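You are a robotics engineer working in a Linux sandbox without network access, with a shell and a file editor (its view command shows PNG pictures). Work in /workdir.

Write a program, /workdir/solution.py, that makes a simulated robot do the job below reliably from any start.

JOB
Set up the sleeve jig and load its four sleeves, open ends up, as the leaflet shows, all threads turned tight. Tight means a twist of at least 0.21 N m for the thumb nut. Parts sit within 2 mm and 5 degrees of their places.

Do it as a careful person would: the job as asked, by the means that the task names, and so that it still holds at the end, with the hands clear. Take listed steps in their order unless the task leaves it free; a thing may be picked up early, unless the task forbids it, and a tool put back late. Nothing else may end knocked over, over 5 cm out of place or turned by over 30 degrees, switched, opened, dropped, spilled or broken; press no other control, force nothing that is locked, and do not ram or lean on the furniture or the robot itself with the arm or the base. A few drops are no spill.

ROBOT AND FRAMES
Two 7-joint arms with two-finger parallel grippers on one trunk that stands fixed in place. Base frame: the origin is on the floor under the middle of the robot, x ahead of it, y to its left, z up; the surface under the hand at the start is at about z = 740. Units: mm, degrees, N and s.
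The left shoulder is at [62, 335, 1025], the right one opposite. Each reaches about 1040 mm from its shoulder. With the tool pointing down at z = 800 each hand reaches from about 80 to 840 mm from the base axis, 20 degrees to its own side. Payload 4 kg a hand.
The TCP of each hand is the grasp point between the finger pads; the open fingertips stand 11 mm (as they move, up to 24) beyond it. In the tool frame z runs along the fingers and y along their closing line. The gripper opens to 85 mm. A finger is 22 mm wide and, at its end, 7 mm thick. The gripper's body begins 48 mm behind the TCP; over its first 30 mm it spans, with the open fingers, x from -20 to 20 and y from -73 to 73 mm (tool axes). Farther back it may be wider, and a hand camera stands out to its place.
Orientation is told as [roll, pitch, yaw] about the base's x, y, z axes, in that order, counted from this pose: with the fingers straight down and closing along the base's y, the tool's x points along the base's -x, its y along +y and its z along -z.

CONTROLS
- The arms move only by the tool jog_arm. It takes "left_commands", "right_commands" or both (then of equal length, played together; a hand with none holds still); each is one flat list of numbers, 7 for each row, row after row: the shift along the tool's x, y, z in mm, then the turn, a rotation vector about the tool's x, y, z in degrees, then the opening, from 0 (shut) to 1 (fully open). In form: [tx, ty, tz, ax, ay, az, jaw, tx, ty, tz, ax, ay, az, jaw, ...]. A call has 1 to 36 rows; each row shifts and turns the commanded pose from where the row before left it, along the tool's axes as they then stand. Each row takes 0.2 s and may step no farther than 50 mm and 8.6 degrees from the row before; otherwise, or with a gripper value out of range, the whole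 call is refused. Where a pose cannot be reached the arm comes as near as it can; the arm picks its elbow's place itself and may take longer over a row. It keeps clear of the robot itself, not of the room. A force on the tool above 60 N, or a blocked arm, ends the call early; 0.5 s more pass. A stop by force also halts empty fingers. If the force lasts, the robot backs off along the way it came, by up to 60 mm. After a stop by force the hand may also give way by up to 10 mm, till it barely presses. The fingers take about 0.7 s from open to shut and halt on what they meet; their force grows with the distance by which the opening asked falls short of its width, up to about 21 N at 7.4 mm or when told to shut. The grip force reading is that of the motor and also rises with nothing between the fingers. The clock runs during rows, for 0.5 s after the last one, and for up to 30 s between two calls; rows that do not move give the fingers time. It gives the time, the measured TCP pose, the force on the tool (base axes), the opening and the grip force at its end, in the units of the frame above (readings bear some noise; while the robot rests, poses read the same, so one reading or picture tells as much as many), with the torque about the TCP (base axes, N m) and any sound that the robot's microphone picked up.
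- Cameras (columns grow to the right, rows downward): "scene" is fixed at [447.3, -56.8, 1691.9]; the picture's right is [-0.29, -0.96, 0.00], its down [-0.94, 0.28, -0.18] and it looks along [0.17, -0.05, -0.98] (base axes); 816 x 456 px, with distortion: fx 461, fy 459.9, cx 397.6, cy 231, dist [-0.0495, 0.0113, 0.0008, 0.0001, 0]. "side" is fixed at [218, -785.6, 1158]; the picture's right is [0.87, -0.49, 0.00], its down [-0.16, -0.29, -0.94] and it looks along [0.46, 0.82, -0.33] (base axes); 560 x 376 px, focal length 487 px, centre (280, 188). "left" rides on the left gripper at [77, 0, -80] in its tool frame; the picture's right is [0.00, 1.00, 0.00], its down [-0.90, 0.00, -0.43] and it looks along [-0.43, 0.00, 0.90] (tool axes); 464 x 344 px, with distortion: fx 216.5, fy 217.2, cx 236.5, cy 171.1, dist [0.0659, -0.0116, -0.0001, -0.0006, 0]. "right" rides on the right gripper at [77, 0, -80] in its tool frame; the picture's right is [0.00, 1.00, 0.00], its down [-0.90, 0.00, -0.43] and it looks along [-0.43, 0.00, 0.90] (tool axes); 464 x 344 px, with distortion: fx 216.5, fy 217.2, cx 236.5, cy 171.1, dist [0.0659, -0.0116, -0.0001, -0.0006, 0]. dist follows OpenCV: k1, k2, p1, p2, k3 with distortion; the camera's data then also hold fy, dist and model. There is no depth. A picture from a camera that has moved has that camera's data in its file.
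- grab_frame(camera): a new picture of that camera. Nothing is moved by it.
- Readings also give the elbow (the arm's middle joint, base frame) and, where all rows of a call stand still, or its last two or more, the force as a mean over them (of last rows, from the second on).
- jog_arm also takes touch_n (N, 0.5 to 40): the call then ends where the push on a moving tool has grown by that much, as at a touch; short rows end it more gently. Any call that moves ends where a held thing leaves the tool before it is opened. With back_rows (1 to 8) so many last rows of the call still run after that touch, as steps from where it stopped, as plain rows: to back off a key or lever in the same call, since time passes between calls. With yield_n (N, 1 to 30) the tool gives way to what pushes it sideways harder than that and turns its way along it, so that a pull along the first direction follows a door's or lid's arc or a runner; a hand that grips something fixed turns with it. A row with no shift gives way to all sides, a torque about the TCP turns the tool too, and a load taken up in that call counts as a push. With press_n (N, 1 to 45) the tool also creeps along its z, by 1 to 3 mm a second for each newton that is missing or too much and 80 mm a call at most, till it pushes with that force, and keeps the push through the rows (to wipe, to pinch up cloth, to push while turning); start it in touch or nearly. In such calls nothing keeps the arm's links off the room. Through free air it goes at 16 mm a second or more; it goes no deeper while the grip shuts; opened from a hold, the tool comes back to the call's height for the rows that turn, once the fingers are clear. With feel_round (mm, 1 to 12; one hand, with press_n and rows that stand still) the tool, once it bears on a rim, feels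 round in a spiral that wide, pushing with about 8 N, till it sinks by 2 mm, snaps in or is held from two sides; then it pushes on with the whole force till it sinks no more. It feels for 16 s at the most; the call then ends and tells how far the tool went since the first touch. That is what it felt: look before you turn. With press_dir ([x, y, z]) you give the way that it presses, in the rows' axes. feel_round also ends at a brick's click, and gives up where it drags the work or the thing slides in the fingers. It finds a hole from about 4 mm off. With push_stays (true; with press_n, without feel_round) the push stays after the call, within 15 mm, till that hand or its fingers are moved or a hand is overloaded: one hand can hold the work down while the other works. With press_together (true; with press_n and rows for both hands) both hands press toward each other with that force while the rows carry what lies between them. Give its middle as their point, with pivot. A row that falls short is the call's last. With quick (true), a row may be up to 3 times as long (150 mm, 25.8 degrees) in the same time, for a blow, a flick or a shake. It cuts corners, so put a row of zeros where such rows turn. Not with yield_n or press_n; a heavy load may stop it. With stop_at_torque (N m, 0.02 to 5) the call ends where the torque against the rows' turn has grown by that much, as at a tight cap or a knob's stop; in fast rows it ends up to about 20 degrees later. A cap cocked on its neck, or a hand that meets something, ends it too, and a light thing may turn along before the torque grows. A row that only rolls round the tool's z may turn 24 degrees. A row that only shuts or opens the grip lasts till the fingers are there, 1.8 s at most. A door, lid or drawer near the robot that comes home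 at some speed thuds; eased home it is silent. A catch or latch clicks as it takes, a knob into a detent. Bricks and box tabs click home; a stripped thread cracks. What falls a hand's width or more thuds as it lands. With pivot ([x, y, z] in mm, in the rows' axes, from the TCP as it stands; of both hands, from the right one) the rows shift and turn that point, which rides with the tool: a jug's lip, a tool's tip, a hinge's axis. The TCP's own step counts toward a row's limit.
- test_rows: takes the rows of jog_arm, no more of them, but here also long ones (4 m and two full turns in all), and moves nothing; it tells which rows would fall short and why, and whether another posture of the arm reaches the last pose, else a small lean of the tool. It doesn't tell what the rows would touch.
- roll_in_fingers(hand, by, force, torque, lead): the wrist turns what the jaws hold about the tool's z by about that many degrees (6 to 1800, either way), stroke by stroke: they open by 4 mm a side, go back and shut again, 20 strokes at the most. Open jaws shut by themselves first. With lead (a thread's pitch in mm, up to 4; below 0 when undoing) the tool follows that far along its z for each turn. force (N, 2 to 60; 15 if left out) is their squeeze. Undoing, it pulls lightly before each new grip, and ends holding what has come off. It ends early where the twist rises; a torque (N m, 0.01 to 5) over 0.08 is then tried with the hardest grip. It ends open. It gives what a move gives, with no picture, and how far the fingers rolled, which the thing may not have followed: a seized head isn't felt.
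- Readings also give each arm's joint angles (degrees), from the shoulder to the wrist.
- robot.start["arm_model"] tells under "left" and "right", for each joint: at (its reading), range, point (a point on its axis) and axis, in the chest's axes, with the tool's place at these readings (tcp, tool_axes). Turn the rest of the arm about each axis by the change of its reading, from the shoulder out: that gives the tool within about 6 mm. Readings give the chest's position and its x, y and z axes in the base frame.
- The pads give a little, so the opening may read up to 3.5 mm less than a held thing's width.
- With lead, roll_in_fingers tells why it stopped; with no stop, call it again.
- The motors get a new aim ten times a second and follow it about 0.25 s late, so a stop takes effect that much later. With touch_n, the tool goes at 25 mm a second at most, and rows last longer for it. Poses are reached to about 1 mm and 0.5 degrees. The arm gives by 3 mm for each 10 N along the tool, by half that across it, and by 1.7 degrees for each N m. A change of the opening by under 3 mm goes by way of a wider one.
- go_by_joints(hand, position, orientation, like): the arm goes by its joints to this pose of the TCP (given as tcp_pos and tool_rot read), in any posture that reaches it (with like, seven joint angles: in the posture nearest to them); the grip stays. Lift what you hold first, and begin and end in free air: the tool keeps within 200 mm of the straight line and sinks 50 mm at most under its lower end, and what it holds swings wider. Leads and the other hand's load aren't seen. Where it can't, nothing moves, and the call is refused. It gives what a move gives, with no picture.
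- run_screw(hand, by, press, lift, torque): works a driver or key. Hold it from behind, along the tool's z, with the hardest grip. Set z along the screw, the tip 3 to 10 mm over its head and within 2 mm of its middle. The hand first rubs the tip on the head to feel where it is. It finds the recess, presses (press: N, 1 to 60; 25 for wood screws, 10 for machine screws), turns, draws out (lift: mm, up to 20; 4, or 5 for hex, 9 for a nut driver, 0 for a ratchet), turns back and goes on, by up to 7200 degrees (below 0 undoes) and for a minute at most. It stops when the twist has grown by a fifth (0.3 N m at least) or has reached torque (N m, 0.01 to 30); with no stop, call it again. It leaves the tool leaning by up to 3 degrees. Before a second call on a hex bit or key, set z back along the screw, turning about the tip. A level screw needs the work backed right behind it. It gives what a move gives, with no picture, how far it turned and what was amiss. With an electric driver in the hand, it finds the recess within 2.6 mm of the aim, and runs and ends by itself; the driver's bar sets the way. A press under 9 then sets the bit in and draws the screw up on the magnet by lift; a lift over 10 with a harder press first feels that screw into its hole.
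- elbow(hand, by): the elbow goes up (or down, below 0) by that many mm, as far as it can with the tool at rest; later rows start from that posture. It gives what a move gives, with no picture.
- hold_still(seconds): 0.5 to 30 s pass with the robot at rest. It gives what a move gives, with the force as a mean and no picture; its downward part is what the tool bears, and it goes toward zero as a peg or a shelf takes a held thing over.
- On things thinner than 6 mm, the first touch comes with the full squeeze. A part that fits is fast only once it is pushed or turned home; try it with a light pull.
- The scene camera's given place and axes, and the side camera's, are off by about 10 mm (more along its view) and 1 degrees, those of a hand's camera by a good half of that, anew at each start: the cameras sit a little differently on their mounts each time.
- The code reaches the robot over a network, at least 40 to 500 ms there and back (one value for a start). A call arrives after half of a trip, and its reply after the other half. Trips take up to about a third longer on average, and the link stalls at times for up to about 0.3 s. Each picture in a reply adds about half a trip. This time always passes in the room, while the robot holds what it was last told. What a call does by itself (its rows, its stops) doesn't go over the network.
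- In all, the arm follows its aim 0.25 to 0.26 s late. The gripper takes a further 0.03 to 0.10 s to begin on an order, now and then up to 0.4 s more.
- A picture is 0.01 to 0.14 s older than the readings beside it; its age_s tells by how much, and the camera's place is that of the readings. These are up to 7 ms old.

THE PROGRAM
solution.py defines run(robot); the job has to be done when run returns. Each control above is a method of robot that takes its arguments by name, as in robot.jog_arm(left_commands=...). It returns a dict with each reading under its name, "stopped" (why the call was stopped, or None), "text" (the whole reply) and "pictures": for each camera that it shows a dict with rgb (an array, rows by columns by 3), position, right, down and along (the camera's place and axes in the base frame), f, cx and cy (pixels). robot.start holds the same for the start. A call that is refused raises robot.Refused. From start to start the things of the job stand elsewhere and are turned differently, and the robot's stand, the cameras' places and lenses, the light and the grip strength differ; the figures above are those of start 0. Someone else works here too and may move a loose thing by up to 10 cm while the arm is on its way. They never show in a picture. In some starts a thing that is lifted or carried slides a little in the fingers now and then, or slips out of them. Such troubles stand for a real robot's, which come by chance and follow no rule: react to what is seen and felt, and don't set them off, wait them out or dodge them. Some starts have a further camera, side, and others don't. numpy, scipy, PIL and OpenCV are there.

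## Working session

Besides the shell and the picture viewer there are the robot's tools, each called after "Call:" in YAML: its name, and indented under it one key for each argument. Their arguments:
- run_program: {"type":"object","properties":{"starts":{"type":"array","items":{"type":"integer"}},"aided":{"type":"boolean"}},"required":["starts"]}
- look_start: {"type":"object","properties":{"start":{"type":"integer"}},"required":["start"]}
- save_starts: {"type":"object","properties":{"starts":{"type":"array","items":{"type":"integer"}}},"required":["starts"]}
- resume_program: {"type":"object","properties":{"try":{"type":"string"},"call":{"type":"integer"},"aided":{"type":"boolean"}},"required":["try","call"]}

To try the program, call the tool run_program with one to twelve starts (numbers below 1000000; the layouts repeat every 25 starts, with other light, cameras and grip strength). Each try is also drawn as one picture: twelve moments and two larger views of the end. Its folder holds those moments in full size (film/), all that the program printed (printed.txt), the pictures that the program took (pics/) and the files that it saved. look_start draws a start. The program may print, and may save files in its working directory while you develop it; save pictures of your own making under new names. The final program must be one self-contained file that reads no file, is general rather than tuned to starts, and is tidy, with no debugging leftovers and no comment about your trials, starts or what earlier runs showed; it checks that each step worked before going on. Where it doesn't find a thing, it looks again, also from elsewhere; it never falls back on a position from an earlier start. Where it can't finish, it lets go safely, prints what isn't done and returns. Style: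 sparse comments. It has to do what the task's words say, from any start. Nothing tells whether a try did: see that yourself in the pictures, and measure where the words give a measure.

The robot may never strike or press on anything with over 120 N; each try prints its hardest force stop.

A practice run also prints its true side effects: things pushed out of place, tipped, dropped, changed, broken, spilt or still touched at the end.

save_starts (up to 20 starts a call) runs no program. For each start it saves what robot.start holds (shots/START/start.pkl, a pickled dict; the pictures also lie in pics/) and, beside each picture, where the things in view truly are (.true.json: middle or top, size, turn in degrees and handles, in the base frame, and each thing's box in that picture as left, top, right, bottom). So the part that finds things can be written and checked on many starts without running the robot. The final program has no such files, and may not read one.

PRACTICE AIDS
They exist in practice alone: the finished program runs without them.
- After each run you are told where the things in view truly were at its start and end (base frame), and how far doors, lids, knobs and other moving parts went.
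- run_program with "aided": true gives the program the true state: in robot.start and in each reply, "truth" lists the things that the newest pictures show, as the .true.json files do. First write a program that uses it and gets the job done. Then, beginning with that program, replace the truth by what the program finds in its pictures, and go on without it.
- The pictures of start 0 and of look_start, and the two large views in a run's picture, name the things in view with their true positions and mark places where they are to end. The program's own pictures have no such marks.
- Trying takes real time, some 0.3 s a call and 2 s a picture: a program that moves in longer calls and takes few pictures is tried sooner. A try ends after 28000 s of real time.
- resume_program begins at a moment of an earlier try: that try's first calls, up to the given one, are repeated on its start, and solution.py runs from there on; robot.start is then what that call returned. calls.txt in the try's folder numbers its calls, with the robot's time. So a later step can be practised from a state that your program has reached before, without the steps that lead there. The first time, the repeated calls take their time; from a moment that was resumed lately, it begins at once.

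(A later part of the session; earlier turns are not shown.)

```bash
cd /workdir; grep -n "" runs/023_start56/dbg.txt | sed 's/  */ /g; s/np.float64//g' | awk 'NR<12 || (NR>54 && NR<75)' | cut -c1-190; echo; grep -n "" runs/023_start56/dbg.txt | sed 's/  */ /g; s/np.float64//g' | sed -n '/----- aluminium sleeve 74/,$p' | cut -c1-190
```

```text
1:[16 40] calibrated left [ 1.3 -1.4 -0.7 0.8 0.4 0.1] [654.6 -70.2 784.9] -0.07 0.76
2:[27 71] calibrated right [ 2.1 9. -7.1 0.3 0.6 -0.1] [654.6 -70.2 784.9] -0.07 0.39
3:[33 97] calibrated right [ 2.1 8.9 -6.9 0.3 0.5 -0.1] [654.6 -70.2 784.9] -0.07 0.39
4:[35 114] leaflet score 0.61243653
5:[35 114] holder [ 10. -226.3 -18.8] 0.37 leaflet [202. 28.2 -42. ]
6:[35 114] hole aluminium sleeve 0.24 0.0
7:[35 114] hole copper sleeve 0.38 0.67
8:[35 114] hole copper sleeve 0.33 0.61
9:[35 114] hole aluminium sleeve 0.13 0.0
10:[35 114] noticed thumb nut [450.4 82.8 747.9] 0.69
11:[35 114] noticed thumb nut [518.7 181.1 747.9] 0.68
55:[124 284] ----- guide bridge
56:[124 284] cost 82.22
57:[124 284] grip plan right [785.3 -71.5 782.5] -89.73 [ 0.3 -12.6 0. ] ((30.757398370228998), 49) slant 0.0
58:[127 295] examined guide bridge [789.6 -68.7 761.6] [-0.1 0. 1. ] 0.51 1.0 truth-est [ 0.4 -1.3 -2.6] tilt 0 yaw -90.0
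59:guide bridge: the fingers missed the guide bridge
60:[133 307] ----- guide bridge
61:[138 320] bridge [808.8 -69.5 758.1] [-0.3 -2.5 -0.2] 0.69 truth-est [0.2 0.5 0.9] tilt 0 yaw -90.0
62:[138 320] cost 248.16
63:[138 320] grip plan left [805.4 -64.3 777. ] -93.92 [-24.8 -16.3 0. ] ((31.565965239697448), 50) slant 28.06
64:[140 332] examined guide bridge [808.7 -70. 758.8] [-0. -0. 1.] 0.71 1.0 truth-est [0.3 1. 0.2] tilt 0 yaw -90.0
65:[149 345] kept 0.54 slid 0.54 [ 0.1 -0.1 0.7] [ 0.1 -0.1 -0.1] 162.02
66:[149 345] set aside 0 [ 518.5 -126. 739.9] -93.46 [-24.7 -14.4 0. ]
67:[153 360] ----- guide bridge
68:[153 360] cost 60.38
69:[153 360] grip plan left [ 518.5 -128.7 765.8] 90.0 [12. -0. 0.] ((30.0), 48) slant 12.0
70:[155 368] examined guide bridge [ 519.4 -125.7 745.5] [-0. 0. 1.] 0.79 1.0 truth-est [-0.4 -0.3 -0.5] tilt 0 yaw -90.0
71:[163 388] kept 0.52 slid 0.52 [-0.2 -0.2 -0.2] [0. 0. 0.] 0.0
72:[163 388] held guide bridge [-0.2 -0.2 -0.2] [-0. -0.1 0. ] truth-est [-0.2 -0.4 -0.9] tilt 0 yaw 90.0 jig [0.3 0. 0. ] -0.09 0.68
73:[166 393] gap 11.64 [ 0.1 0.6 -0.7]
74:[167 396] gap 0.94 [-0.5 0.1 1.5]

98:[230 796] ----- aluminium sleeve 74 mm left of the middle
99:[230 796] cost 120.19
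100:[230 796] grip plan right [ 688.7 -277.1 819.2] 165.0 [ 2.6 9.7 -0. ] (7.4, 25) slant 10.0
101:[232 802] examined aluminium sleeve [ 686.3 -276. 778.6] [0. 0. 1.] 0.36 0.9 truth-est [ 0.7 1. -0.6] tilt 0 yaw 90.0
102:[241 818] kept 0.56 slid 0.54 [-0.6 -0. 1.1] [-0.1 0.1 0. ] 0.26
103:[241 818] held aluminium sleeve [-0. 0. -0.] [ 0.2 -1.2 -0. ] truth-est [ 0.6 -0.8 0.2] tilt 1 yaw 16.0 jig [0.3 0.7 0. ] -0.07 0.44
104:[247 829] gap 0.83 [-0.9 0.7 0.8]
105:[250 833] seated? aluminium sleeve 74 mm left of the middle [-0.5 -0.3 -0.1] 0.46 1.0 open 1.01 truth-est [0.8 0.5 0.3] tilt 0 yaw 15.0
106:[250 833] ----- copper sleeve 30 mm left of the middle
107:[250 833] cost 112.08
108:[250 833] grip plan right [ 642.2 -276.5 817.7] 75.0 [-0. -0. 0.] (7.4, 25) slant 0.0
109:[252 839] examined copper sleeve [ 642.5 -276.4 778.6] [0. 0. 1.] 0.53 0.68 truth-est [ 0.5 1.4 -0.6] tilt 0 yaw 90.0
110:[260 854] kept 0.33 slid 0.49 [ 1.6 -0.3 0.8] [-0.1 4.6 0. ] 5.61
111:[260 854] held copper sleeve [-0.2 -0.4 -0.1] [0.4 0.5 0. ] truth-est [-0.4 1.6 0.2] tilt 0 yaw 105.0 jig [0.5 0. 0. ] -0.09 0.31
112:[266 862] gap 36.92 [-0.1 -0.8 1. ]
113:[267 866] gap 0.92 [ 0.6 -1.9 8.1]
114:[270 870] seated? copper sleeve 30 mm left of the middle [ 0.2 -0.1 0. ] 0.44 0.77 open 1.17 truth-est [0.2 0.3 0.2] tilt 0 yaw 106.0
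115:[270 870] ----- aluminium sleeve 30 mm right of the middle
116:[270 870] cost 124.07
117:[270 870] grip plan right [ 642.3 -316.5 817.7] 60.0 [-0. -0. 0.] (7.4, 25) slant 0.0
118:[272 875] examined aluminium sleeve [ 642.7 -316.5 778.6] [0. 0. 1.] 0.38 0.88 truth-est [ 0.3 1.5 -0.6] tilt 0 yaw 90.0
119:[281 891] kept 0.26 slid 0.48 [ 2.6 -0.3 -0.3] [-0.1 6.1 0. ] 7.5
120:[281 891] held aluminium sleeve [ 2.6 -0.3 -0.3] [ 0.4 6.5 -0. ] truth-est [1.3 4.2 0.1] tilt 1 yaw 105.0 jig [0.3 0.1 0. ] -0.06 0.39
121:[283 894] gap 38.15 [-0.4 0.5 0.6]
122:[284 896] gap 38.35 [-0.5 -0.7 0.6]
123:[288 900] kept 0.2 slid 0.34 [ 6. -0.2 17.1] [ 0.2 8.1 -0. ] 21.34
124:[288 900] held aluminium sleeve [-0.1 -0. -0.1] [ 0.2 0.6 -0. ] truth-est [0.5 4.2 0.8] tilt 6 yaw 105.0 jig [0.4 0.4 0. ] -0.06 0.36
125:[294 908] gap 38.46 [-0.8 -0.9 0.1]
126:[295 910] gap 38.36 [ 0.8 -0.3 1.4]
127:[297 929] gap 35.86 [0.5 0.3 0.8]
128:[298 930] gap 35.56 [-0.2 0.6 0.8]
129:[302 935] kept 0.24 slid 0.38 [ 1.2 -0.1 -0.3] [-0.1 2.8 0. ] 3.48
130:[302 935] held aluminium sleeve [-0.3 -0. -0.2] [ 0.2 0.3 -0. ] truth-est [0.6 4.8 2.1] tilt 11 yaw 125.0 jig [0.4 0.5 0. ] -0.05 0.38
131:[308 943] gap 36.29 [-0.3 0.2 0.7]
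132:[309 945] gap 35.99 [-0.3 -0.4 0. ]
133:[311 964] gap 28.29 [-0.4 -0.7 0.1]
134:[312 965] gap 28.39 [-0.3 -0.4 0.5]
135:aluminium sleeve 30 mm right of the middle: the aluminium sleeve 30 mm right of the middle does not go in
136:[317 971] kept 0.16 slid 0.24 [12.9 -0.1 13.3] [-0. 24.6 0. ] 35.96
137:[317 971] set aside 0 [490.7 14. 739.9] 89.95 [ 8.2 0.8 -0. ]
138:[323 985] ----- aluminium sleeve 30 mm right of the middle
139:[323 985] cost 1.72
140:[323 985] grip plan left [488.5 12.7 812.9] 30.0 [ 5. -8.7 0. ] (7.4, 25) slant 10.0
141:[326 997] examined aluminium sleeve [499. 9.4 772.2] [0. 0. 1.] 0.05 0.0 truth-est [ -8. -4.4 -28.2] tilt 90 yaw -179.0
142:aluminium sleeve 30 mm right of the middle: the aluminium sleeve is not as it was seen
143:[328 1001] ----- aluminium sleeve 30 mm right of the middle
144:[331 1008] hole aluminium sleeve 0.11 0.0
145:[331 1008] hole aluminium sleeve 0.2 0.0
146:[331 1008] hole copper sleeve 0.29 0.66
147:[331 1008] hole aluminium sleeve 0.2 0.0
148:[331 1008] cost 121.95
149:[331 1008] grip plan right [ 642.3 -316.5 817.7] -90.0 [-0. -0. 0.] (7.4, 25) slant 0.0
150:[333 1012] examined aluminium sleeve [ 642.3 -316.7 778.6] [-0. -0. 1.] 0.08 0.95 truth-est [ 12.7 320.7 34.4] tilt 0 yaw 15.0
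151:aluminium sleeve 30 mm right of the middle: the aluminium sleeve is not as it was seen
152:[333 1012] ----- aluminium sleeve 30 mm right of the middle
153:[335 1014] hole aluminium sleeve 0.11 0.0
154:[335 1014] hole aluminium sleeve 0.22 0.0
155:[335 1014] hole copper sleeve 0.4 0.65
156:[335 1014] hole aluminium sleeve 0.18 0.0
157:[335 1014] cost 123.02
158:[335 1014] grip plan right [ 642.3 -316.5 817.7] -120.0 [-0. -0. 0.] (7.4, 25) slant 0.0
159:[337 1018] examined aluminium sleeve [ 642.4 -316.5 778.6] [-0. 0. 1.] 0.11 1.0 truth-est [ 12.6 320.5 34.4] tilt 0 yaw 15.0
160:aluminium sleeve 30 mm right of the middle: the aluminium sleeve is not as it was seen
161:[337 1018] ----- copper sleeve 74 mm right of the middle
162:[337 1018] cost 121.7
163:[337 1018] grip plan right [ 686.3 -316.4 817.7] -120.0 [-0. -0. 0.] (7.4, 25) slant 0.0
164:[339 1022] examined copper sleeve [ 686.5 -316.4 778.6] [ 0. -0. 1.] 0.5 0.82 truth-est [ 0.5 1.4 -0.6] tilt 0 yaw 90.0
165:[349 1038] kept 0.37 slid 0.53 [ 4.9 -0.2 3.3] [-0.2 11.9 0. ] 14.38
166:[349 1038] held copper sleeve [ 0.3 -0.1 0.2] [-0.1 -0.1 0. ] truth-est [0.2 1.1 0.6] tilt 0 yaw 105.0 jig [ 0.1 -0.1 0. ] -0.05 0.54
167:[355 1049] gap 0.67 [ 0.9 -1. 1.5]
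168:[358 1052] seated? copper sleeve 74 mm right of the middle [-0.2 0.1 -0.7] 0.58 0.94 open 1.66 truth-est [0.7 1.1 1. ] tilt 0 yaw 105.0
169:[358 1052] ----- aluminium sleeve 30 mm right of the middle
170:[360 1055] hole aluminium sleeve 0.13 0.0
171:[360 1055] hole aluminium sleeve 0.16 0.0
172:[360 1055] hole aluminium sleeve 0.13 0.0
173:[360 1055] hole aluminium sleeve 0.13 0.0
174:[360 1055] cost 123.17
175:[360 1055] grip plan right [ 642.3 -316.5 817.7] -60.0 [-0. -0. 0.] (7.4, 25) slant 0.0
176:[362 1059] examined aluminium sleeve [ 642.5 -316.5 778.6] [0. 0. 1.] 0.16 0.98 truth-est [ 12.5 320.5 34.4] tilt 0 yaw 15.0
177:aluminium sleeve 30 mm right of the middle: the fingers missed the aluminium sleeve
178:[368 1069] ----- aluminium sleeve 30 mm right of the middle
179:[370 1071] hole aluminium sleeve 0.15 0.0
180:[370 1071] hole aluminium sleeve 0.2 0.0
181:[370 1071] hole aluminium sleeve 0.15 0.0
182:[370 1071] hole aluminium sleeve 0.24 0.0
183:[370 1071] cost 124.21
184:the aluminium sleeve cannot be drawn into the open
185:aluminium sleeve 30 mm right of the middle: the aluminium sleeve could not be gripped where it was
186:[370 1071] ----- aluminium sleeve 30 mm right of the middle
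187:[372 1076] hole aluminium sleeve 0.14 0.0
188:[372 1076] hole aluminium sleeve 0.17 0.0
189:[372 1076] hole aluminium sleeve 0.16 0.0
190:[372 1076] hole aluminium sleeve 0.16 0.0
191:[381 1103] inspected aluminium sleeve [491.4 3. 743.3] [490.7 5. 743.6] [-0. 1. 0.] 0.29 truth-est [ 0.3 -0. 0.4] tilt 90 yaw -179.0
192:[381 1103] ends [(0.4094271606325753), 0.0]
193:[383 1107] ends [(0.8427420253221337), 0.0]
194:[385 1116] ends [(0.8427420253221337), (1.2925979926871507)]
195:[385 1116] rests [490.7 5. 743.6] [ 0. -1. -0.] truth-est [ 0.3 -0. 0.4] tilt 90 yaw -179.0
196:[385 1116] cost 148.22
197:[385 1116] grip plan right [491. -27.4 765.7] -89.41 [42. 0.4 -0. ] (7.4, 25) slant 48.0
198:[388 1126] examined aluminium sleeve [491.3 2.5 743.6] [ 0. -1. 0.] 0.67 1.0 truth-est [-0.3 2.5 0.4] tilt 90 yaw -179.0
199:[398 1144] kept 0.16 slid 0.16 [11.7 0. 13.1] [ 0.1 -5.1 -0.1] 29.72
200:[398 1144] held aluminium sleeve [0.3 0.1 0.2] [-0.1 0.3 0.1] truth-est [-0.1 0. -1.9] tilt 0 yaw -164.0 jig [ 0.8 -0.2 0. ] -0.06 0.45
201:[403 1153] gap 3.07 [-0.6 0. 0.7]
202:[404 1155] gap 2.87 [ 0.4 -1.1 1.2]
203:[407 1158] seated? aluminium sleeve 30 mm right of the middle [0.2 0.2 9.2] 0.27 0.9 open 0.0 truth-est [ 0.3 -0. -8.9] tilt 0 yaw -164.0
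204:[415 1181] seated? aluminium sleeve 30 mm right of the middle [ 0.2 -0.1 0.6] 0.51 0.93 open 1.27 truth-est [ 0.3 0.3 -0.3] tilt 0 yaw -164.0
205:The jig is set up and loaded.
206:real time 1619 cpu 147
```

```bash
cd /workdir; sed 's/  */ /g; s/np.float64//g' runs/023_start1041/dbg.txt | grep -B6 -A14 "missed" | cut -c1-190; echo; sed 's/  */ /g; s/np.float64//g' runs/023_start6/dbg.txt | grep -B4 -A14 "slipped" | cut -c1-190
```

```text
[170 530] rolled 31.0 [655. 57.6 843.6] True [ 2. -1. -9.]
[173 534] seated? thumb nut 128 mm left of the middle [-0.1 0.2 -0.4] 0.74 1.0 open 1.0 truth-est [-0.5 -0.3 0.7] tilt 0 yaw -111.0
[173 534] ----- thumb nut 128 mm right of the middle
[173 534] cost 35.04
[173 534] grip plan right [500. -28.5 765. ] -30.0 [ 0. 0. -0.] (28.0, 46) slant 0.0
[176 546] examined thumb nut [499.7 -29. 747.6] [ 0. -0. 1.] 0.69 1.0 truth-est [-0.7 0. 0.4] tilt 0 yaw 101.0
thumb nut 128 mm right of the middle: the fingers missed the thumb nut
[184 558] ----- thumb nut 128 mm right of the middle
[192 578] inspected thumb nut [ 272.1 -405.6 748.2] [ 272.1 -405.6 748.2] [0. 0. 1.] 0.0 truth-est [277.9 450.6 -0.2] tilt 0 yaw 118.0
[198 594] inspected thumb nut [ 269.6 -481.5 747.9] [ 269.6 -481.5 747.9] [0. 0. 1.] 0.0 truth-est [280.4 526.5 0.1] tilt 0 yaw 118.0
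[202 604] noticed thumb nut [550.6 44.9 747.7] 0.58
[202 604] cost -1.93
[202 604] grip plan right [550.6 44.9 765. ] -90.0 [ 0. -0. 0.] (28.0, 46) slant 0.0
[204 609] examined thumb nut [550.3 44.5 747.7] [0. 0. 1.] 0.71 1.0 truth-est [-0.3 0.5 0.3] tilt 0 yaw 118.0
[212 624] kept 0.49 slid 0.52 [ 0.3 0.1 -0.1] [ 0.1 3.4 -0. ] 1.58
[212 624] held thumb nut [-0.1 0.2 -0.1] [0. 1.4 0. ] truth-est [ 0.1 -0.1 0.6] tilt 0 yaw 118.0 jig [-0.3 -0.5 -0. ] -0.03 0.94
[215 629] gap 6.61 [ 3.6 -0.5 -0.5]
[219 703] rolled 980.0 [ 654.6 -198.6 846.8] False [0. 1. 3.]
[223 798] rolled 916.0 [ 654.8 -197.7 843.2] True [ 2. -3. -4.]
[226 802] seated? thumb nut 128 mm right of the middle [0.1 0.2 0.7] 0.73 1.0 open 1.0 truth-est [-0.5 -0.2 -0.5] tilt 0 yaw 27.0
[226 802] ----- aluminium sleeve 74 mm left of the middle

[112 238] ----- thumb nut 128 mm left of the middle
[112 238] cost -40.99
[112 238] grip plan left [518.6 182. 765.2] 45.0 [-0. -0. 0.] (28.0, 46) slant 0.0
[115 248] examined thumb nut [518. 182. 747.8] [0. 0. 1.] 0.81 1.0 truth-est [-0. -0. 0.2] tilt 0 yaw -119.0
thumb nut 128 mm left of the middle: the thumb nut slipped out of the fingers
[122 261] ----- thumb nut 128 mm left of the middle
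[130 281] inspected thumb nut [564.7 143.2 747.1] [564.8 141.9 747.9] [-0. -0. 1.] 0.74 truth-est [0.2 0.1 0.1] tilt 0 yaw -106.0
[130 281] rests [564.8 141.9 747.9] [-0. -0. 1.] truth-est [0.2 0.1 0.1] tilt 0 yaw -106.0
[130 281] cost -44.93
[130 281] grip plan left [564.8 141.9 765.2] -105.0 [ 0. -0. 0.] (28.0, 46) slant 0.0
[132 291] examined thumb nut [564.7 142.1 747.9] [0. 0. 1.] 0.7 1.0 truth-est [ 0.3 -0.1 0.1] tilt 0 yaw -106.0
[140 303] kept 0.49 slid 0.49 [-0.1 0.1 -0.2] [ 0. 1.4 -0. ] 0.69
[140 303] held thumb nut [-0.3 0.1 -0.2] [ 0.1 1.1 -0. ] truth-est [-0.1 -0.3 -0.4] tilt 1 yaw -91.0 jig [-0. 0.1 -0. ] -0.05 0.58
[144 309] gap 6.61 [-0.1 0.2 -0.4]
[148 383] rolled 1010.0 [654.7 57.7 845.6] False [2. 3. 2.]
[152 451] rolled 770.0 [654.9 57.9 843.5] False [ 1. -7. 2.]
[156 469] rolled 21.0 [655.1 58. 843.5] True [11. 13. -7.]
[159 472] seated? thumb nut 128 mm left of the middle [ 0.2 0.1 -0.3] 0.9 1.0 open 1.0 truth-est [ 0. -0.5 0.4] tilt 0 yaw 177.0
[159 472] ----- thumb nut 128 mm right of the middle
```

```bash
cd /workdir; ls; wc -l dev/*.py; cat dev/build.sh; cat /tmp/sub.py
```

```text
__pycache__
dev
pics
runs
shots
solution.py
start0
    46 dev/base.py
    32 dev/collect.py
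    45 dev/exp1.py
    40 dev/inject.py
    11 dev/mont.py
    43 dev/off.py
   132 dev/p1_core.py
   401 dev/p2_vision.py
   214 dev/p3_hand.py
   221 dev/p4_world.py
   120 dev/p4b_find.py
   108 dev/p4c_round.py
   646 dev/p5_job.py
    41 dev/rec.py
    45 dev/vis.py
    48 dev/wrap.py
  2193 total
#!/bin/sh
cd /workdir; cat dev/p1_core.py dev/p2_vision.py dev/p3_hand.py dev/p4_world.py dev/p4b_find.py dev/p4c_round.py dev/p5_job.py dev/wrap.py $@ > solution.py; python3 -m py_compile solution.py; python3 -m pyflakes solution.py 2>/dev/null
def sub(f,a,b):
    f='/workdir/dev/'+f; s=open(f).read(); assert s.count(a)==1,(f,a,s.count(a)); open(f,'w').write(s.replace(a,b))
```

```bash
cd /workdir; cat dev/p1_core.py
```

```text
"""Sets up the sleeve jig: nests, guide bridge, thumb nuts, then the four sleeves."""
import contextlib
import copy
import functools
import itertools

import cv2
import numpy as np
from scipy.ndimage import map_coordinates
from scipy.optimize import least_squares, minimize
from scipy.spatial.transform import Rotation

X, Y, Z = np.eye(3)
TOOL_DOWN = np.diag([-1.0, 1.0, -1.0])
UPPER_ARM, FOREARM, WRIST_TO_TCP = 420.8, 314.4, 309.5
REACH = 716.0
EASY_POSTURE = [-25.0, 1.0, -5.0, 115.0, 0.0, 64.0, 110.0]
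SURFACE = 740.0
MAX_LEAN = 56.0


class Setback(Exception):
    """A step did not work; looking again may mend it."""


@contextlib.contextmanager
def reported():
    try:
        yield
    except Setback as setback:
        print(setback)


def norm(v):
    return np.linalg.norm(v, axis=-1)


def cross(a, b):
    return np.array([a[1] * b[2] - a[2] * b[1], a[2] * b[0] - a[0] * b[2], a[0] * b[1] - a[1] * b[0]], float)


def unit(v):
    return v / np.maximum(norm(v), 1e-9)[..., None]


def flat(v):
    return np.asarray(v, float) * [1, 1, 0]


def turn(degrees):
    return cv2.Rodrigues(np.radians(np.asarray(degrees, float)))[0]


def turn_of(matrix):
    return Rotation.from_matrix(matrix).as_rotvec(degrees=True)


def angle(a, b):
    return np.degrees(np.arctan2(norm(cross(a, b)), np.dot(a, b)))


def swing(a, b):
    """The smallest rotation that takes direction a to direction b, as a vector."""
    return unit(cross(a, b)) * angle(a, b)


def bearing(v):
    return np.degrees(np.arctan2(v[1], v[0]))


def heading(degrees):
    return turn(degrees * Z)[:, 0]


def frame_along(axis, yaw=0.0):
    return (turn(swing(Z, axis)) if axis[2] > -0.999 else turn(180 * X)) @ turn(yaw * Z)


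def grid(*axes):
    return np.stack(np.meshgrid(*axes, indexing="ij"), -1).reshape(-1, len(axes)).astype(float)


def steps(half, step):
    n = int(round(half / step))
    return np.arange(-n, n + 1) * float(step)


class Pose:
    def __init__(self, pos, rot=np.eye(3)):
        self.pos, self.rot = np.array(pos, float), np.array(rot, float)

    def __call__(self, points):
        return np.asarray(points, float) @ self.rot.T + self.pos

    def __matmul__(self, other):
        return Pose(self(other.pos), self.rot @ other.rot)

    def __add__(self, shift):
        return Pose(self.pos + shift, self.rot)

    def local(self, points):
        return (np.asarray(points, float) - self.pos) @ self.rot

    def inverse(self):
        return Pose(-self.pos @ self.rot, self.rot.T)

    def nudged(self, twist, axes=np.eye(3)):
        return Pose(self.pos + axes @ twist[:3], turn(axes @ twist[3:]) @ self.rot)

    def turned(self, degrees):
        return Pose(self.pos, self.rot @ turn(degrees))

    def levelled(self):
        return Pose(self.pos, turn(bearing(self.rot[:, 0]) * Z))

    @property
    def axis(self):
        return self.rot[:, 2]


def tool_rot(yaw, lean=np.zeros(3)):
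    return turn(lean) @ turn(yaw * Z) @ TOOL_DOWN


def yaw_and_lean(rot):
    lean = swing(-Z, rot[:, 2])
    return bearing(-(turn(-lean) @ rot)[:, 0]), lean


def tip_length(opening):
    """How far the fingertips stand beyond the TCP."""
    return np.interp(opening, [0, 22, 43, 64, 85], [24.0, 23.4, 21.4, 17.4, 11.0])
```

```bash
cd /workdir; cat dev/p2_vision.py
```

```text
# Shapes, in mm. The jig's origin is midway between the discs' top faces; its y runs to the left.
BENCH = -45.0
PLATE_TOP = -33.0
POCKET_FLOOR = -12.0
POST_SHOULDER = 24.0
BRIDGE_TOP = 34.0
STUD_TOP = 41.0
NEST_FLOOR = -4.5
HOLDER = np.array([10.0, -225.0, -19.0])
HOLE_FLOOR = -20.0
OTHER_STATION = -368.0
HOLDER_HOLES = grid([-22, 22], [-20, 20], [0])
POSTS = (128.0, -128.0)
STATIONS = ((74.0, "blue", "aluminium"), (30.0, "red", "copper"), (-30.0, "blue", "aluminium"), (-74.0, "red", "copper"))


@functools.lru_cache(maxsize=None)
def ring(radius, z, count, y=0.0):
    a = np.arange(count) * 2 * np.pi / count
    return np.c_[radius * np.cos(a), y + radius * np.sin(a), 0 * a + z, -np.sin(a), np.cos(a), 0 * a]


def segment(a, b, count):
    a, b = np.array(a, float), np.array(b, float)
    return np.c_[a + (np.arange(count)[:, None] + 0.5) / count * (b - a), np.tile(unit(b - a), (count, 1))]


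def rectangle(half_x, half_y, z, spacing):
    corners = [(half_x, half_y, z), (-half_x, half_y, z), (-half_x, -half_y, z), (half_x, -half_y, z)]
    return np.vstack([segment(a, b, int(norm(np.subtract(a, b)) / spacing))
                      for a, b in zip(corners, corners[1:] + corners[:1])])


def jig_outline(eye):
    return np.vstack([ring(45.7, 0, 90, y) for y in (-52, 52)] + [ring(12.2, 0, 28, y) for y, _, _ in STATIONS])


def holder_outline(eye):
    return np.vstack([rectangle(40, 37.5, 0, 4)] + [ring(5, 0, 12) + np.r_[hole, 0, 0, 0] for hole in HOLDER_HOLES])


def fingertip_outline(eye):
    """The edges of the wide open fingers that the hand's camera sees against the scene, in the tool frame."""
    edges = [((11, 43.5, 7.2), (11, 48, 7.2), 5), ((8, 42.35, 10.5), (-7, 42.35, 10.5), 8), ((-10.7, 42.35, 4), (-10.7, 42.35, -26), 10)]
    return np.vstack([segment(np.multiply(a, flip), np.multiply(b, flip), count) for a, b, count in edges for flip in (1, [1, -1, 1])])


class Cylinder:
    """A round part: (radius, length) sections from its top or open end, at +z, downward."""

    def __init__(self, name, colour, sections, bore, grip_depth):
        self.name, self.colour, self.bore, self.grip_depth = name, colour, bore, grip_depth
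        self.radius, self.height = sections[0][0], sum(length for _, length in sections)
        self.width, self.half = 2 * self.radius, np.array([self.radius, self.radius, self.height / 2])
        levels = self.height / 2 - np.cumsum([0] + [length for _, length in sections])
        self.sections = [(radius, top, bottom) for (radius, _), top, bottom in zip(sections, levels, levels[1:])]
        self.surface = np.vstack([ring(radius, z, 12)[:, :3] for radius, top, bottom in self.sections
                                  for z in np.linspace(top, bottom, 2 + int((top - bottom) / 6))])

    def outline(self, eye):
        parts, distance = [], norm(eye[:2])
        for radius, top, bottom in self.sections:
            count = int(np.clip(3.3 * radius, 24, 40))
            for end, z in ((1, top), (-1, bottom)):
                if end * (eye[2] - z) < 0.15 * norm(eye) or (end > 0 and radius < self.radius):
                    arc = ring(radius, z - 0.15 * end * self.radius ** 0.5, count)
                    parts.append(arc[arc[:, :2] @ eye[:2] > radius ** 2])
                else:
                    parts.append(ring(0.96 * radius, z, count))
                    if self.bore > 4 and (end > 0 or radius < self.radius):
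                        parts.append(ring(self.bore, z, 20))
            if distance > 0.2 * norm(eye):
                for side in (1, -1):
                    foot = radius * heading(bearing(eye) + side * np.degrees(np.arccos(min(radius / distance, 1))))
                    parts.append(segment(foot + bottom * Z, foot + top * Z, int((top - bottom) / 2.2)))
        points = np.vstack(parts)
        below = np.maximum(self.sections[0][2] - points[:, 2:3], 0) * (eye[2] > 0)
        crossing = points[:, :2] + (eye[:2] - points[:, :2]) * below / (abs(eye[2]) + below + 1)
        return points[(norm(crossing) > self.radius) | (norm(points[:, :2]) > 0.9 * self.radius)
                      | (points[:, 2] > self.sections[0][2]) | (eye[2] < self.sections[0][2])]


class Bar:
    """The guide bridge, its length along y. It is the same either way up and either way round."""
    name, colour, width, height, radius = "guide bridge", "grey", 30.0, 10.0, 0.0
    half = np.array([15.0, 144.0, 5.0])
    holes = POSTS + tuple(y for y, _, _ in STATIONS)
    surface = grid([-15, 15], steps(144, 8), [-5, 5])

    def outline(self, eye):
        face, side = 5 * np.sign(eye[2] + 1e-9), 15 * np.sign(eye[0])
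        if abs(eye[2]) < 0.22 * abs(eye[0]):
            return rectangle(5, 144, side, 4)[:, [2, 1, 0, 5, 4, 3]]
        parts = [rectangle(14.8, 143.8, face, 4)] + [ring(6.0, face, 16, y) for y in self.holes]
        if abs(eye[0]) > 30:
            parts.append(segment((side, -144, -face), (side, 144, -face), 36))
        return np.vstack(parts)


NESTS = {colour: Cylinder(f"{colour} nest", colour, [(11.0, 26.0)], 6.0, 12.0) for colour in ("red", "blue")}
SLEEVES = {metal: Cylinder(f"{metal} sleeve", metal, [(3.7, 64.6)], 3.1, 17.0) for metal in ("copper", "aluminium")}
NUT = Cylinder("thumb nut", "brass", [(14.0, 10.5), (8.5, 5.5)], 4.9, 13.5)
BRIDGE = Bar()


def finger_hulls(opening):
    """Corner points of the convex pieces of both fingers, in the tool frame."""
    half, tip = opening / 2, tip_length(opening)
    pieces = [(11, [(half, tip), (half + 7.5, tip), (half + 8, tip - 15), (half + 15, tip - 38), (half, tip - 38)]),
              (18, [(half + 1, tip - 39), (half + 19, tip - 37), (62 + half / 4, -56), (62 + half / 4, -80), (12, -80)])]
    return [np.array([(x, side * y, z) for y, z in profile for x in (-depth, depth)])
            for depth, profile in pieces for side in (1, -1)]


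class View:
    """A picture of a hand camera. `mount` is the correction to where that camera is said to sit."""

    def __init__(self, picture, mount, tool, opening):
        self.focal = np.array([picture["f"], picture.get("fy", picture["f"])])
        self.centre = np.array([picture["cx"], picture["cy"]])
        self.dist = np.array(picture.get("dist", np.zeros(5)), float)
        self.stated = Pose(picture["position"], np.c_[picture["right"], picture["down"], picture["along"]])
        self.tool, self.opening = tool, opening
        self.raw = cv2.GaussianBlur(picture["rgb"].astype(np.float32), (0, 0), 0.6)
        self.size = np.array(self.raw.shape[1::-1])
        self.remount(mount)
        self.sort_colours()
        self.find_edges()

    def remount(self, mount):
        self.camera = self.stated @ Pose(mount[:3], turn(mount[3:]))
        self.free = np.zeros(self.raw.shape[:2], bool)
        self.free[2:-2, 3:-2] = True
        self.free = self.without(map(self.tool, finger_hulls(self.opening))).free

    def on_tool(self):
        """This view with the tool's frame for the world."""
        view = copy.copy(self)
        view.camera = self.tool.inverse() @ self.camera
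        return view

    def with_fingers(self):
        view = copy.copy(self)
        view.free = np.ones_like(self.free)
        return view

    def without(self, hulls):
        """This view with the convex bodies blanked out."""
        view, mask = copy.copy(self), self.free.astype(np.uint8)
        for hull in hulls:
            hull = hull[self.camera.local(hull)[:, 2] > 0]
            if len(hull):
                cv2.fillConvexPoly(mask, cv2.convexHull(np.round(self.project(hull)).astype(np.int32)), 0)
        view.free = mask > 0
        return view

    def past(self, solids, point):
        """This view without the solids that stand in front of the point."""
        def in_front(solid):
            gap = solid.distance(point)
            away = unit(solid.distance(point + 0.1 * np.eye(3)) - gap)
            return gap > 0 and (self.camera.pos - point) @ away < -gap and solid.distance(sight).min() < 40
        sight = np.linspace(point, self.camera.pos, 20)
        return self.without(solid.corners(0.5) for solid in solids if in_front(solid))

    def sort_colours(self):
        """Colour classes, with the green mat as the reference for the colour cast."""
        smooth = cv2.GaussianBlur(self.raw, (0, 0), 0.7) + 4
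        red, blue = np.log(smooth[..., 0] / smooth[..., 1]), np.log(smooth[..., 2] / smooth[..., 1])
        mat = (red < -0.17) & (red > -0.8) & (blue < 0.08) & (smooth[..., 1] > 50)
        self.exposure = np.median(smooth[..., 1][mat]) if mat.any() else 128.0
        self.light = smooth[..., 1] / self.exposure
        if mat.sum() > 500:
            unclipped = np.clip((259 - smooth[..., 1:].max(-1)) / 20, 0, 1)
            red = red - unclipped * (np.median(red[mat]) + 0.36)
            blue = blue - unclipped * (np.median(blue[mat]) + 0.25)
        pale = (np.abs(red) < 0.21) & (np.abs(blue + 0.03) < 0.25) & (self.light > 0.6)
        copper = (red > 0.05) & (blue < np.minimum(-0.33, -0.4 * red)) & (blue > -0.4 - 1.8 * red)
        sheen = cv2.morphologyEx(copper.astype(np.uint8), cv2.MORPH_CLOSE, np.ones((11, 11), np.uint8)) > 0
        self.colours = {
            "bench": (np.abs(red + 0.42) < 0.22) & (np.abs(blue + 0.25) < 0.2) & (self.light > 0.2),
            "grey": pale,
            "aluminium": pale,
            "red": (red > 0.4) & (blue > -0.4 * red),
            "blue": (blue > 0.25) & (red < -0.3),
            "copper": sheen & (red > -0.12) & (blue < -0.4 * red),
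            "brass": (red < 0.4) & (((red > -0.12) & (blue < np.where(smooth[..., 0] > 235, -0.17, -0.36)))
                                    | ((red > -0.35) & (blue < -0.55))),
        }

    def find_edges(self):
        """Edge direction (doubled angle) times a strength that saturates."""
        image = np.log(self.raw + 30)
        gx, gy = (cv2.Sobel(image, cv2.CV_32F, *d, scale=1 / 8) for d in ((1, 0), (0, 1)))
        field = np.dstack([(gx * gx - gy * gy).sum(-1), 2 * (gx * gy).sum(-1)])
        strength = norm(field)[..., None]
        self.field = cv2.GaussianBlur(field / (strength + 0.07 ** 2), (0, 0), 0.8)

    def project(self, points, camera=None):
        q = (camera or self.camera).local(points)
        x, y = q[..., 0] / np.maximum(q[..., 2], 1), q[..., 1] / np.maximum(q[..., 2], 1)
        k1, k2, p1, p2, k3 = self.dist
        r = np.minimum(x * x + y * y, 2.5)
        gain = 1 + r * (k1 + r * (k2 + r * k3)) + 2 * (p1 * y + p2 * x)
        return np.clip(np.stack([x * gain + p2 * r, y * gain + p1 * r], -1) * self.focal + self.centre, -3000, 3000)

    def ray(self, pixel):
        matrix = np.array([[self.focal[0], 0, self.centre[0]], [0, self.focal[1], self.centre[1]], [0, 0, 1]])
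        return unit(self.camera.rot @ [*cv2.undistortPoints(np.array([[pixel]], float), matrix, self.dist).ravel(), 1])

    def on_level(self, pixel, z):
        ray = self.ray(pixel)
        return self.camera.pos + ray * (z - self.camera.pos[2]) / min(ray[2], -0.05)

    def at(self, image, pixels):
        index = np.clip(np.round(pixels), 0, self.size - 1).astype(int)
        return image[index[..., 1], index[..., 0]]

    def colour_at(self, points):
        return np.median(self.at(self.raw, self.project(points)), 0) + 8

    def sees(self, points):
        return self.at(self.free, self.project(points))

    def share(self, colour, points):
        """The part of the visible points that has this colour."""
        pixels = self.project(points)
        seen = self.at(self.free, pixels)
        return self.at(self.colours[colour], pixels)[seen].sum() / max(seen.sum(), 0.3 * len(points), 1)

    def trace(self, outline, pose, floor=-np.inf):
        """The outline's visible points in its own frame, their pixels and their normals in the picture."""
        model = outline(pose.local(self.camera.pos))
        points = pose(model[:, :3])
        pixels = self.project(points)
        tangents = unit(self.project(pose(model[:, :3] + 0.1 * model[:, 3:])) - pixels)
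        keep = self.at(self.free, pixels) & (points[:, 2] > floor)
        return model[keep, :3], pixels[keep], np.c_[tangents[:, 1], -tangents[:, 0]][keep]

    def edge_match(self, pixels, normals):
        doubled = np.c_[normals[:, 0] ** 2 - normals[:, 1] ** 2, 2 * normals[:, 0] * normals[:, 1]]
        return (self.at(self.field, pixels) * doubled).sum(-1) * self.at(self.free, pixels)

    def nearest_edges(self, pixels, normals, span):
        """The strongest edge near each pixel along its normal, and whether there is one."""
        t = steps(span + 1, 0.25)
        xy = pixels[:, None] + normals[:, None] * t[:, None]
        profile = np.stack([map_coordinates(self.raw[..., c], [xy[..., 1], xy[..., 0]], order=1, mode="nearest")
                            for c in range(3)], -1)
        slope, t = norm(profile[:, 4:] - profile[:, :-4]), t[2:-2]
        best = np.clip((slope * np.exp(-0.5 * (t / span) ** 2)).argmax(1), 2, len(t) - 3)
        before, peak, after = (slope[np.arange(len(best)), best + d] for d in (-2, 0, 2))
        offset = t[best] + np.clip(0.25 * (before - after) / np.minimum(before - 2 * peak + after, -1e-6), -0.5, 0.5)
        found = (peak > 3 + 0.02 * profile.mean((1, 2))) & (peak >= before) & (peak >= after)
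        return pixels + normals * offset[:, None], found


def search(views, outline, poses, shifts, floor=-np.inf):
    """The pose and shift at which the outline lies best on edges, with its score."""
    best = (-1.0, poses[0])
    for pose in poses:
        total, count = np.zeros(len(shifts)), 0
        for view in views:
            points, _, normals = view.trace(outline, pose, floor)
            total += view.edge_match(view.project(pose(points) + shifts[:, None]), normals).sum(-1)
            count += len(points)
        score = total / max(count, 30)
        if score.max() > best[0]:
            best = (score.max(), pose + shifts[score.argmax()])
    return best


def matches(view, outline, pose, span, floor=-np.inf):
    """The outline's points that have an edge near by, those edges, their normals, and how many points are in view."""
    points, pixels, normals = view.trace(outline, pose, floor)
    if not len(points):
        return points, pixels, normals, 0
    edges, found = view.nearest_edges(pixels, normals, span)
    return points[found], edges[found], normals[found], len(points)


def refine(views, outline, pose, spread, axes=np.eye(3), floor=-np.inf, spans=(3, 2, 1.5, 1.2)):
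    """Fits the outline to edges. `spread` is the doubt in shift and turn about `axes`.

    Returns the pose and the part of the outline that lies on an edge."""
    spread, twist = np.maximum(spread, 1e-3), np.zeros(6)
    for span in spans:
        found = [matches(view, outline, pose.nudged(twist, axes), span, floor) for view in views]

        def errors(twist):
            moved = pose.nudged(twist, axes)
            return np.concatenate([((view.project(moved(points)) - edges) * normals).sum(1)
                                   for view, (points, edges, normals, _) in zip(views, found)])
        for _ in range(3):
            error = errors(twist)
            slope = np.stack([errors(twist + 0.01 * d) - error for d in np.eye(6)], 1) / 0.01
            weight = 1 / (1 + (error / (0.3 * span)) ** 2)
            twist = twist - np.linalg.solve(slope.T * weight @ slope + np.diag(spread ** -2),
                                            slope.T @ (weight * error) + twist / spread ** 2)
    return pose.nudged(twist, axes), (np.abs(errors(twist)) < 0.7).sum() / max(sum(f[3] for f in found), 30)


def spot_jig(view, z):
    """Looks for the two discs on the level z."""
    places = grid(np.arange(300, 950, 3), np.arange(-600, 450, 3), [z])
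    places = places[view.sees(places)]
    middle = Pose(view.on_level(view.centre * [1, 0.7], z))
    rim = ring(45.7, 0, 32)
    normals = view.project(middle(rim[:, :3] + 0.1 * rim[:, 3:])) - view.project(middle(rim[:, :3]))
    score = view.edge_match(view.project(places[:, None] + rim[:, :3]), unit(normals[:, ::-1] * [1, -1])).mean(1)
    peaks = []
    for _ in range(8):
        peaks.append(places[score.argmax()])
        score[norm(places - peaks[-1]) < 15] = -1
    best = (0.0, None)
    for a, b in itertools.combinations(peaks, 2):
        if abs(norm(a - b) - 104) < 14:
            pose = Pose((a + b) / 2, turn(((bearing(a - b)) % 180 - 90) * Z))
            best = max(best, fit_jig([view], pose, 6)[::-1], key=lambda fit: fit[0])
    return Pose([*best[1].pos[:2], z], best[1].levelled().rot) if best[0] > 0.5 else None


def fit_jig(views, guess, doubt):
    poses = [guess.nudged(np.r_[0, 0, dz, 0, 0, yaw]) for dz in (-9, -4.5, 0, 4.5, 9) for yaw in (-2, 0, 2)]
    _, pose = search(views, jig_outline, poses, grid(steps(doubt, 1.5), steps(doubt, 1.5), [0]))
    return refine(views, jig_outline, pose, [9, 9, 9, 1, 1, 3])


def calibrate(views, jig, jig_known):
    """The camera's mount and the jig's pose from several views of the jig and the open fingers, and how well they agree."""
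    fits = [(view, *fit_jig([view], jig, 21)) for view in views]
    views = [view for view, _, support in fits if support > 0.45]
    discs, fingers = [matches(view, jig_outline, pose, 1.5) for view, pose, support in fits if support > 0.45], []
    if len(views) < 2:
        return np.zeros(6), jig, 0.0
    spread = np.array([8, 8, 8, 1.5, 1.5, 1.5, 50, 50, 0.3, 50])

    def jig_at(p):
        return jig if jig_known else jig.nudged(np.r_[p[6:9], 0, 0, p[9]])

    def misfit(p, found, frames):
        mount = Pose(p[:3], turn(p[3:6]))
        return np.concatenate([[]] + [((view.project(frame(points), view.stated @ mount) - edges) * normals).sum(1)
                                      for view, frame, (points, edges, normals, _) in zip(views, frames, found)])

    def errors(p):
        return np.r_[misfit(p, discs, [jig_at(p)] * len(views)), 0.3 * p / spread,
                     0.45 * misfit(p, fingers, [view.tool for view in views])]
    p = least_squares(errors, np.zeros(10), loss="soft_l1").x
    for span, finger_span, scale in ((2, 7, 0.8), (2, 4, 0.5), (1.5, 2.5, 0.3), (1.2, 2, 0.3)):
        for view in views:
            view.remount(p[:6])
        discs = [matches(view, jig_outline, jig_at(p), span) for view in views]
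        fingers = [matches(view.with_fingers(), fingertip_outline, view.tool, finger_span) for view in views]
        p = least_squares(errors, p, loss="cauchy", f_scale=scale).x
    return p[:6], jig_at(p), (np.abs(misfit(p, discs, [jig_at(p)] * len(views))) < 0.7).sum() / sum(f[3] for f in discs)


def blobs(view, colour):
    """Area, middle pixel and thickness of each patch of this colour, the largest first."""
    mask = cv2.morphologyEx((view.colours[colour] & view.free).astype(np.uint8), cv2.MORPH_CLOSE, np.ones((3, 3), np.uint8))
    _, labels, stats, middles = cv2.connectedComponentsWithStats(mask)
    depth, areas = cv2.distanceTransform(mask, cv2.DIST_L2, 3), stats[:, 4]
    return [(areas[i], middles[i], 2 * depth[labels == i].max()) for i in np.argsort(-areas) if i and areas[i] > 15]


class Chart:
    """Several views laid together on one level, seen from above."""
    CELL = 2.0

    def __init__(self, views, centre, z, reach=440):
        side = steps(reach, self.CELL)
        self.places = (grid(side, side, [0]) + [centre[0], centre[1], z]).reshape(len(side), len(side), 3)
        seen, bench, pale = np.zeros((3, len(side), len(side)), np.float32)
        for view in views:
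            pixels = view.project(self.places)
            weight = view.at(view.free, pixels) * unit(view.camera.pos - self.places)[..., 2] ** 4
            seen += weight
            bench += weight * view.at(view.colours["bench"], pixels)
            pale += weight * view.at(view.colours["grey"], pixels)
        self.bench, self.pale = bench / (seen + 1e-3), pale / (seen + 1e-3)

    def best_match(self, pattern, yaws, allowed):
        """Where a pattern fits best. Each of its parts is a layer and the boxes (x, y, half x, half y) that it should fill."""
        side = steps(max(max(abs(x) + hx, abs(y) + hy) for _, boxes in pattern for x, y, hx, hy in boxes) * 1.15, self.CELL)
        cells = grid(side, side, [0]).reshape(len(side), len(side), 3)
        allowed, best = allowed(self.places), (-1.0, None)
        for yaw in yaws:
            local, score = cells @ turn(yaw * Z), allowed.astype(np.float32)
            for layer, boxes in pattern:
                kernel = sum((np.abs(local[..., 0] - x) <= hx) & (np.abs(local[..., 1] - y) <= hy) for x, y, hx, hy in boxes)
                score = score * cv2.filter2D(layer, -1, (kernel / kernel.sum()).astype(np.float32))
            if score.max() > best[0]:
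                best = (score.max(), Pose(self.places.reshape(-1, 3)[score.argmax()], turn(yaw * Z)))
        return best

    def is_bare(self, points):
        index = np.clip(np.round((points - self.places[0, 0]) / self.CELL), 0, len(self.bench) - 1).astype(int)
        return self.bench[index[:, 0], index[:, 1]].mean() > 0.85
```

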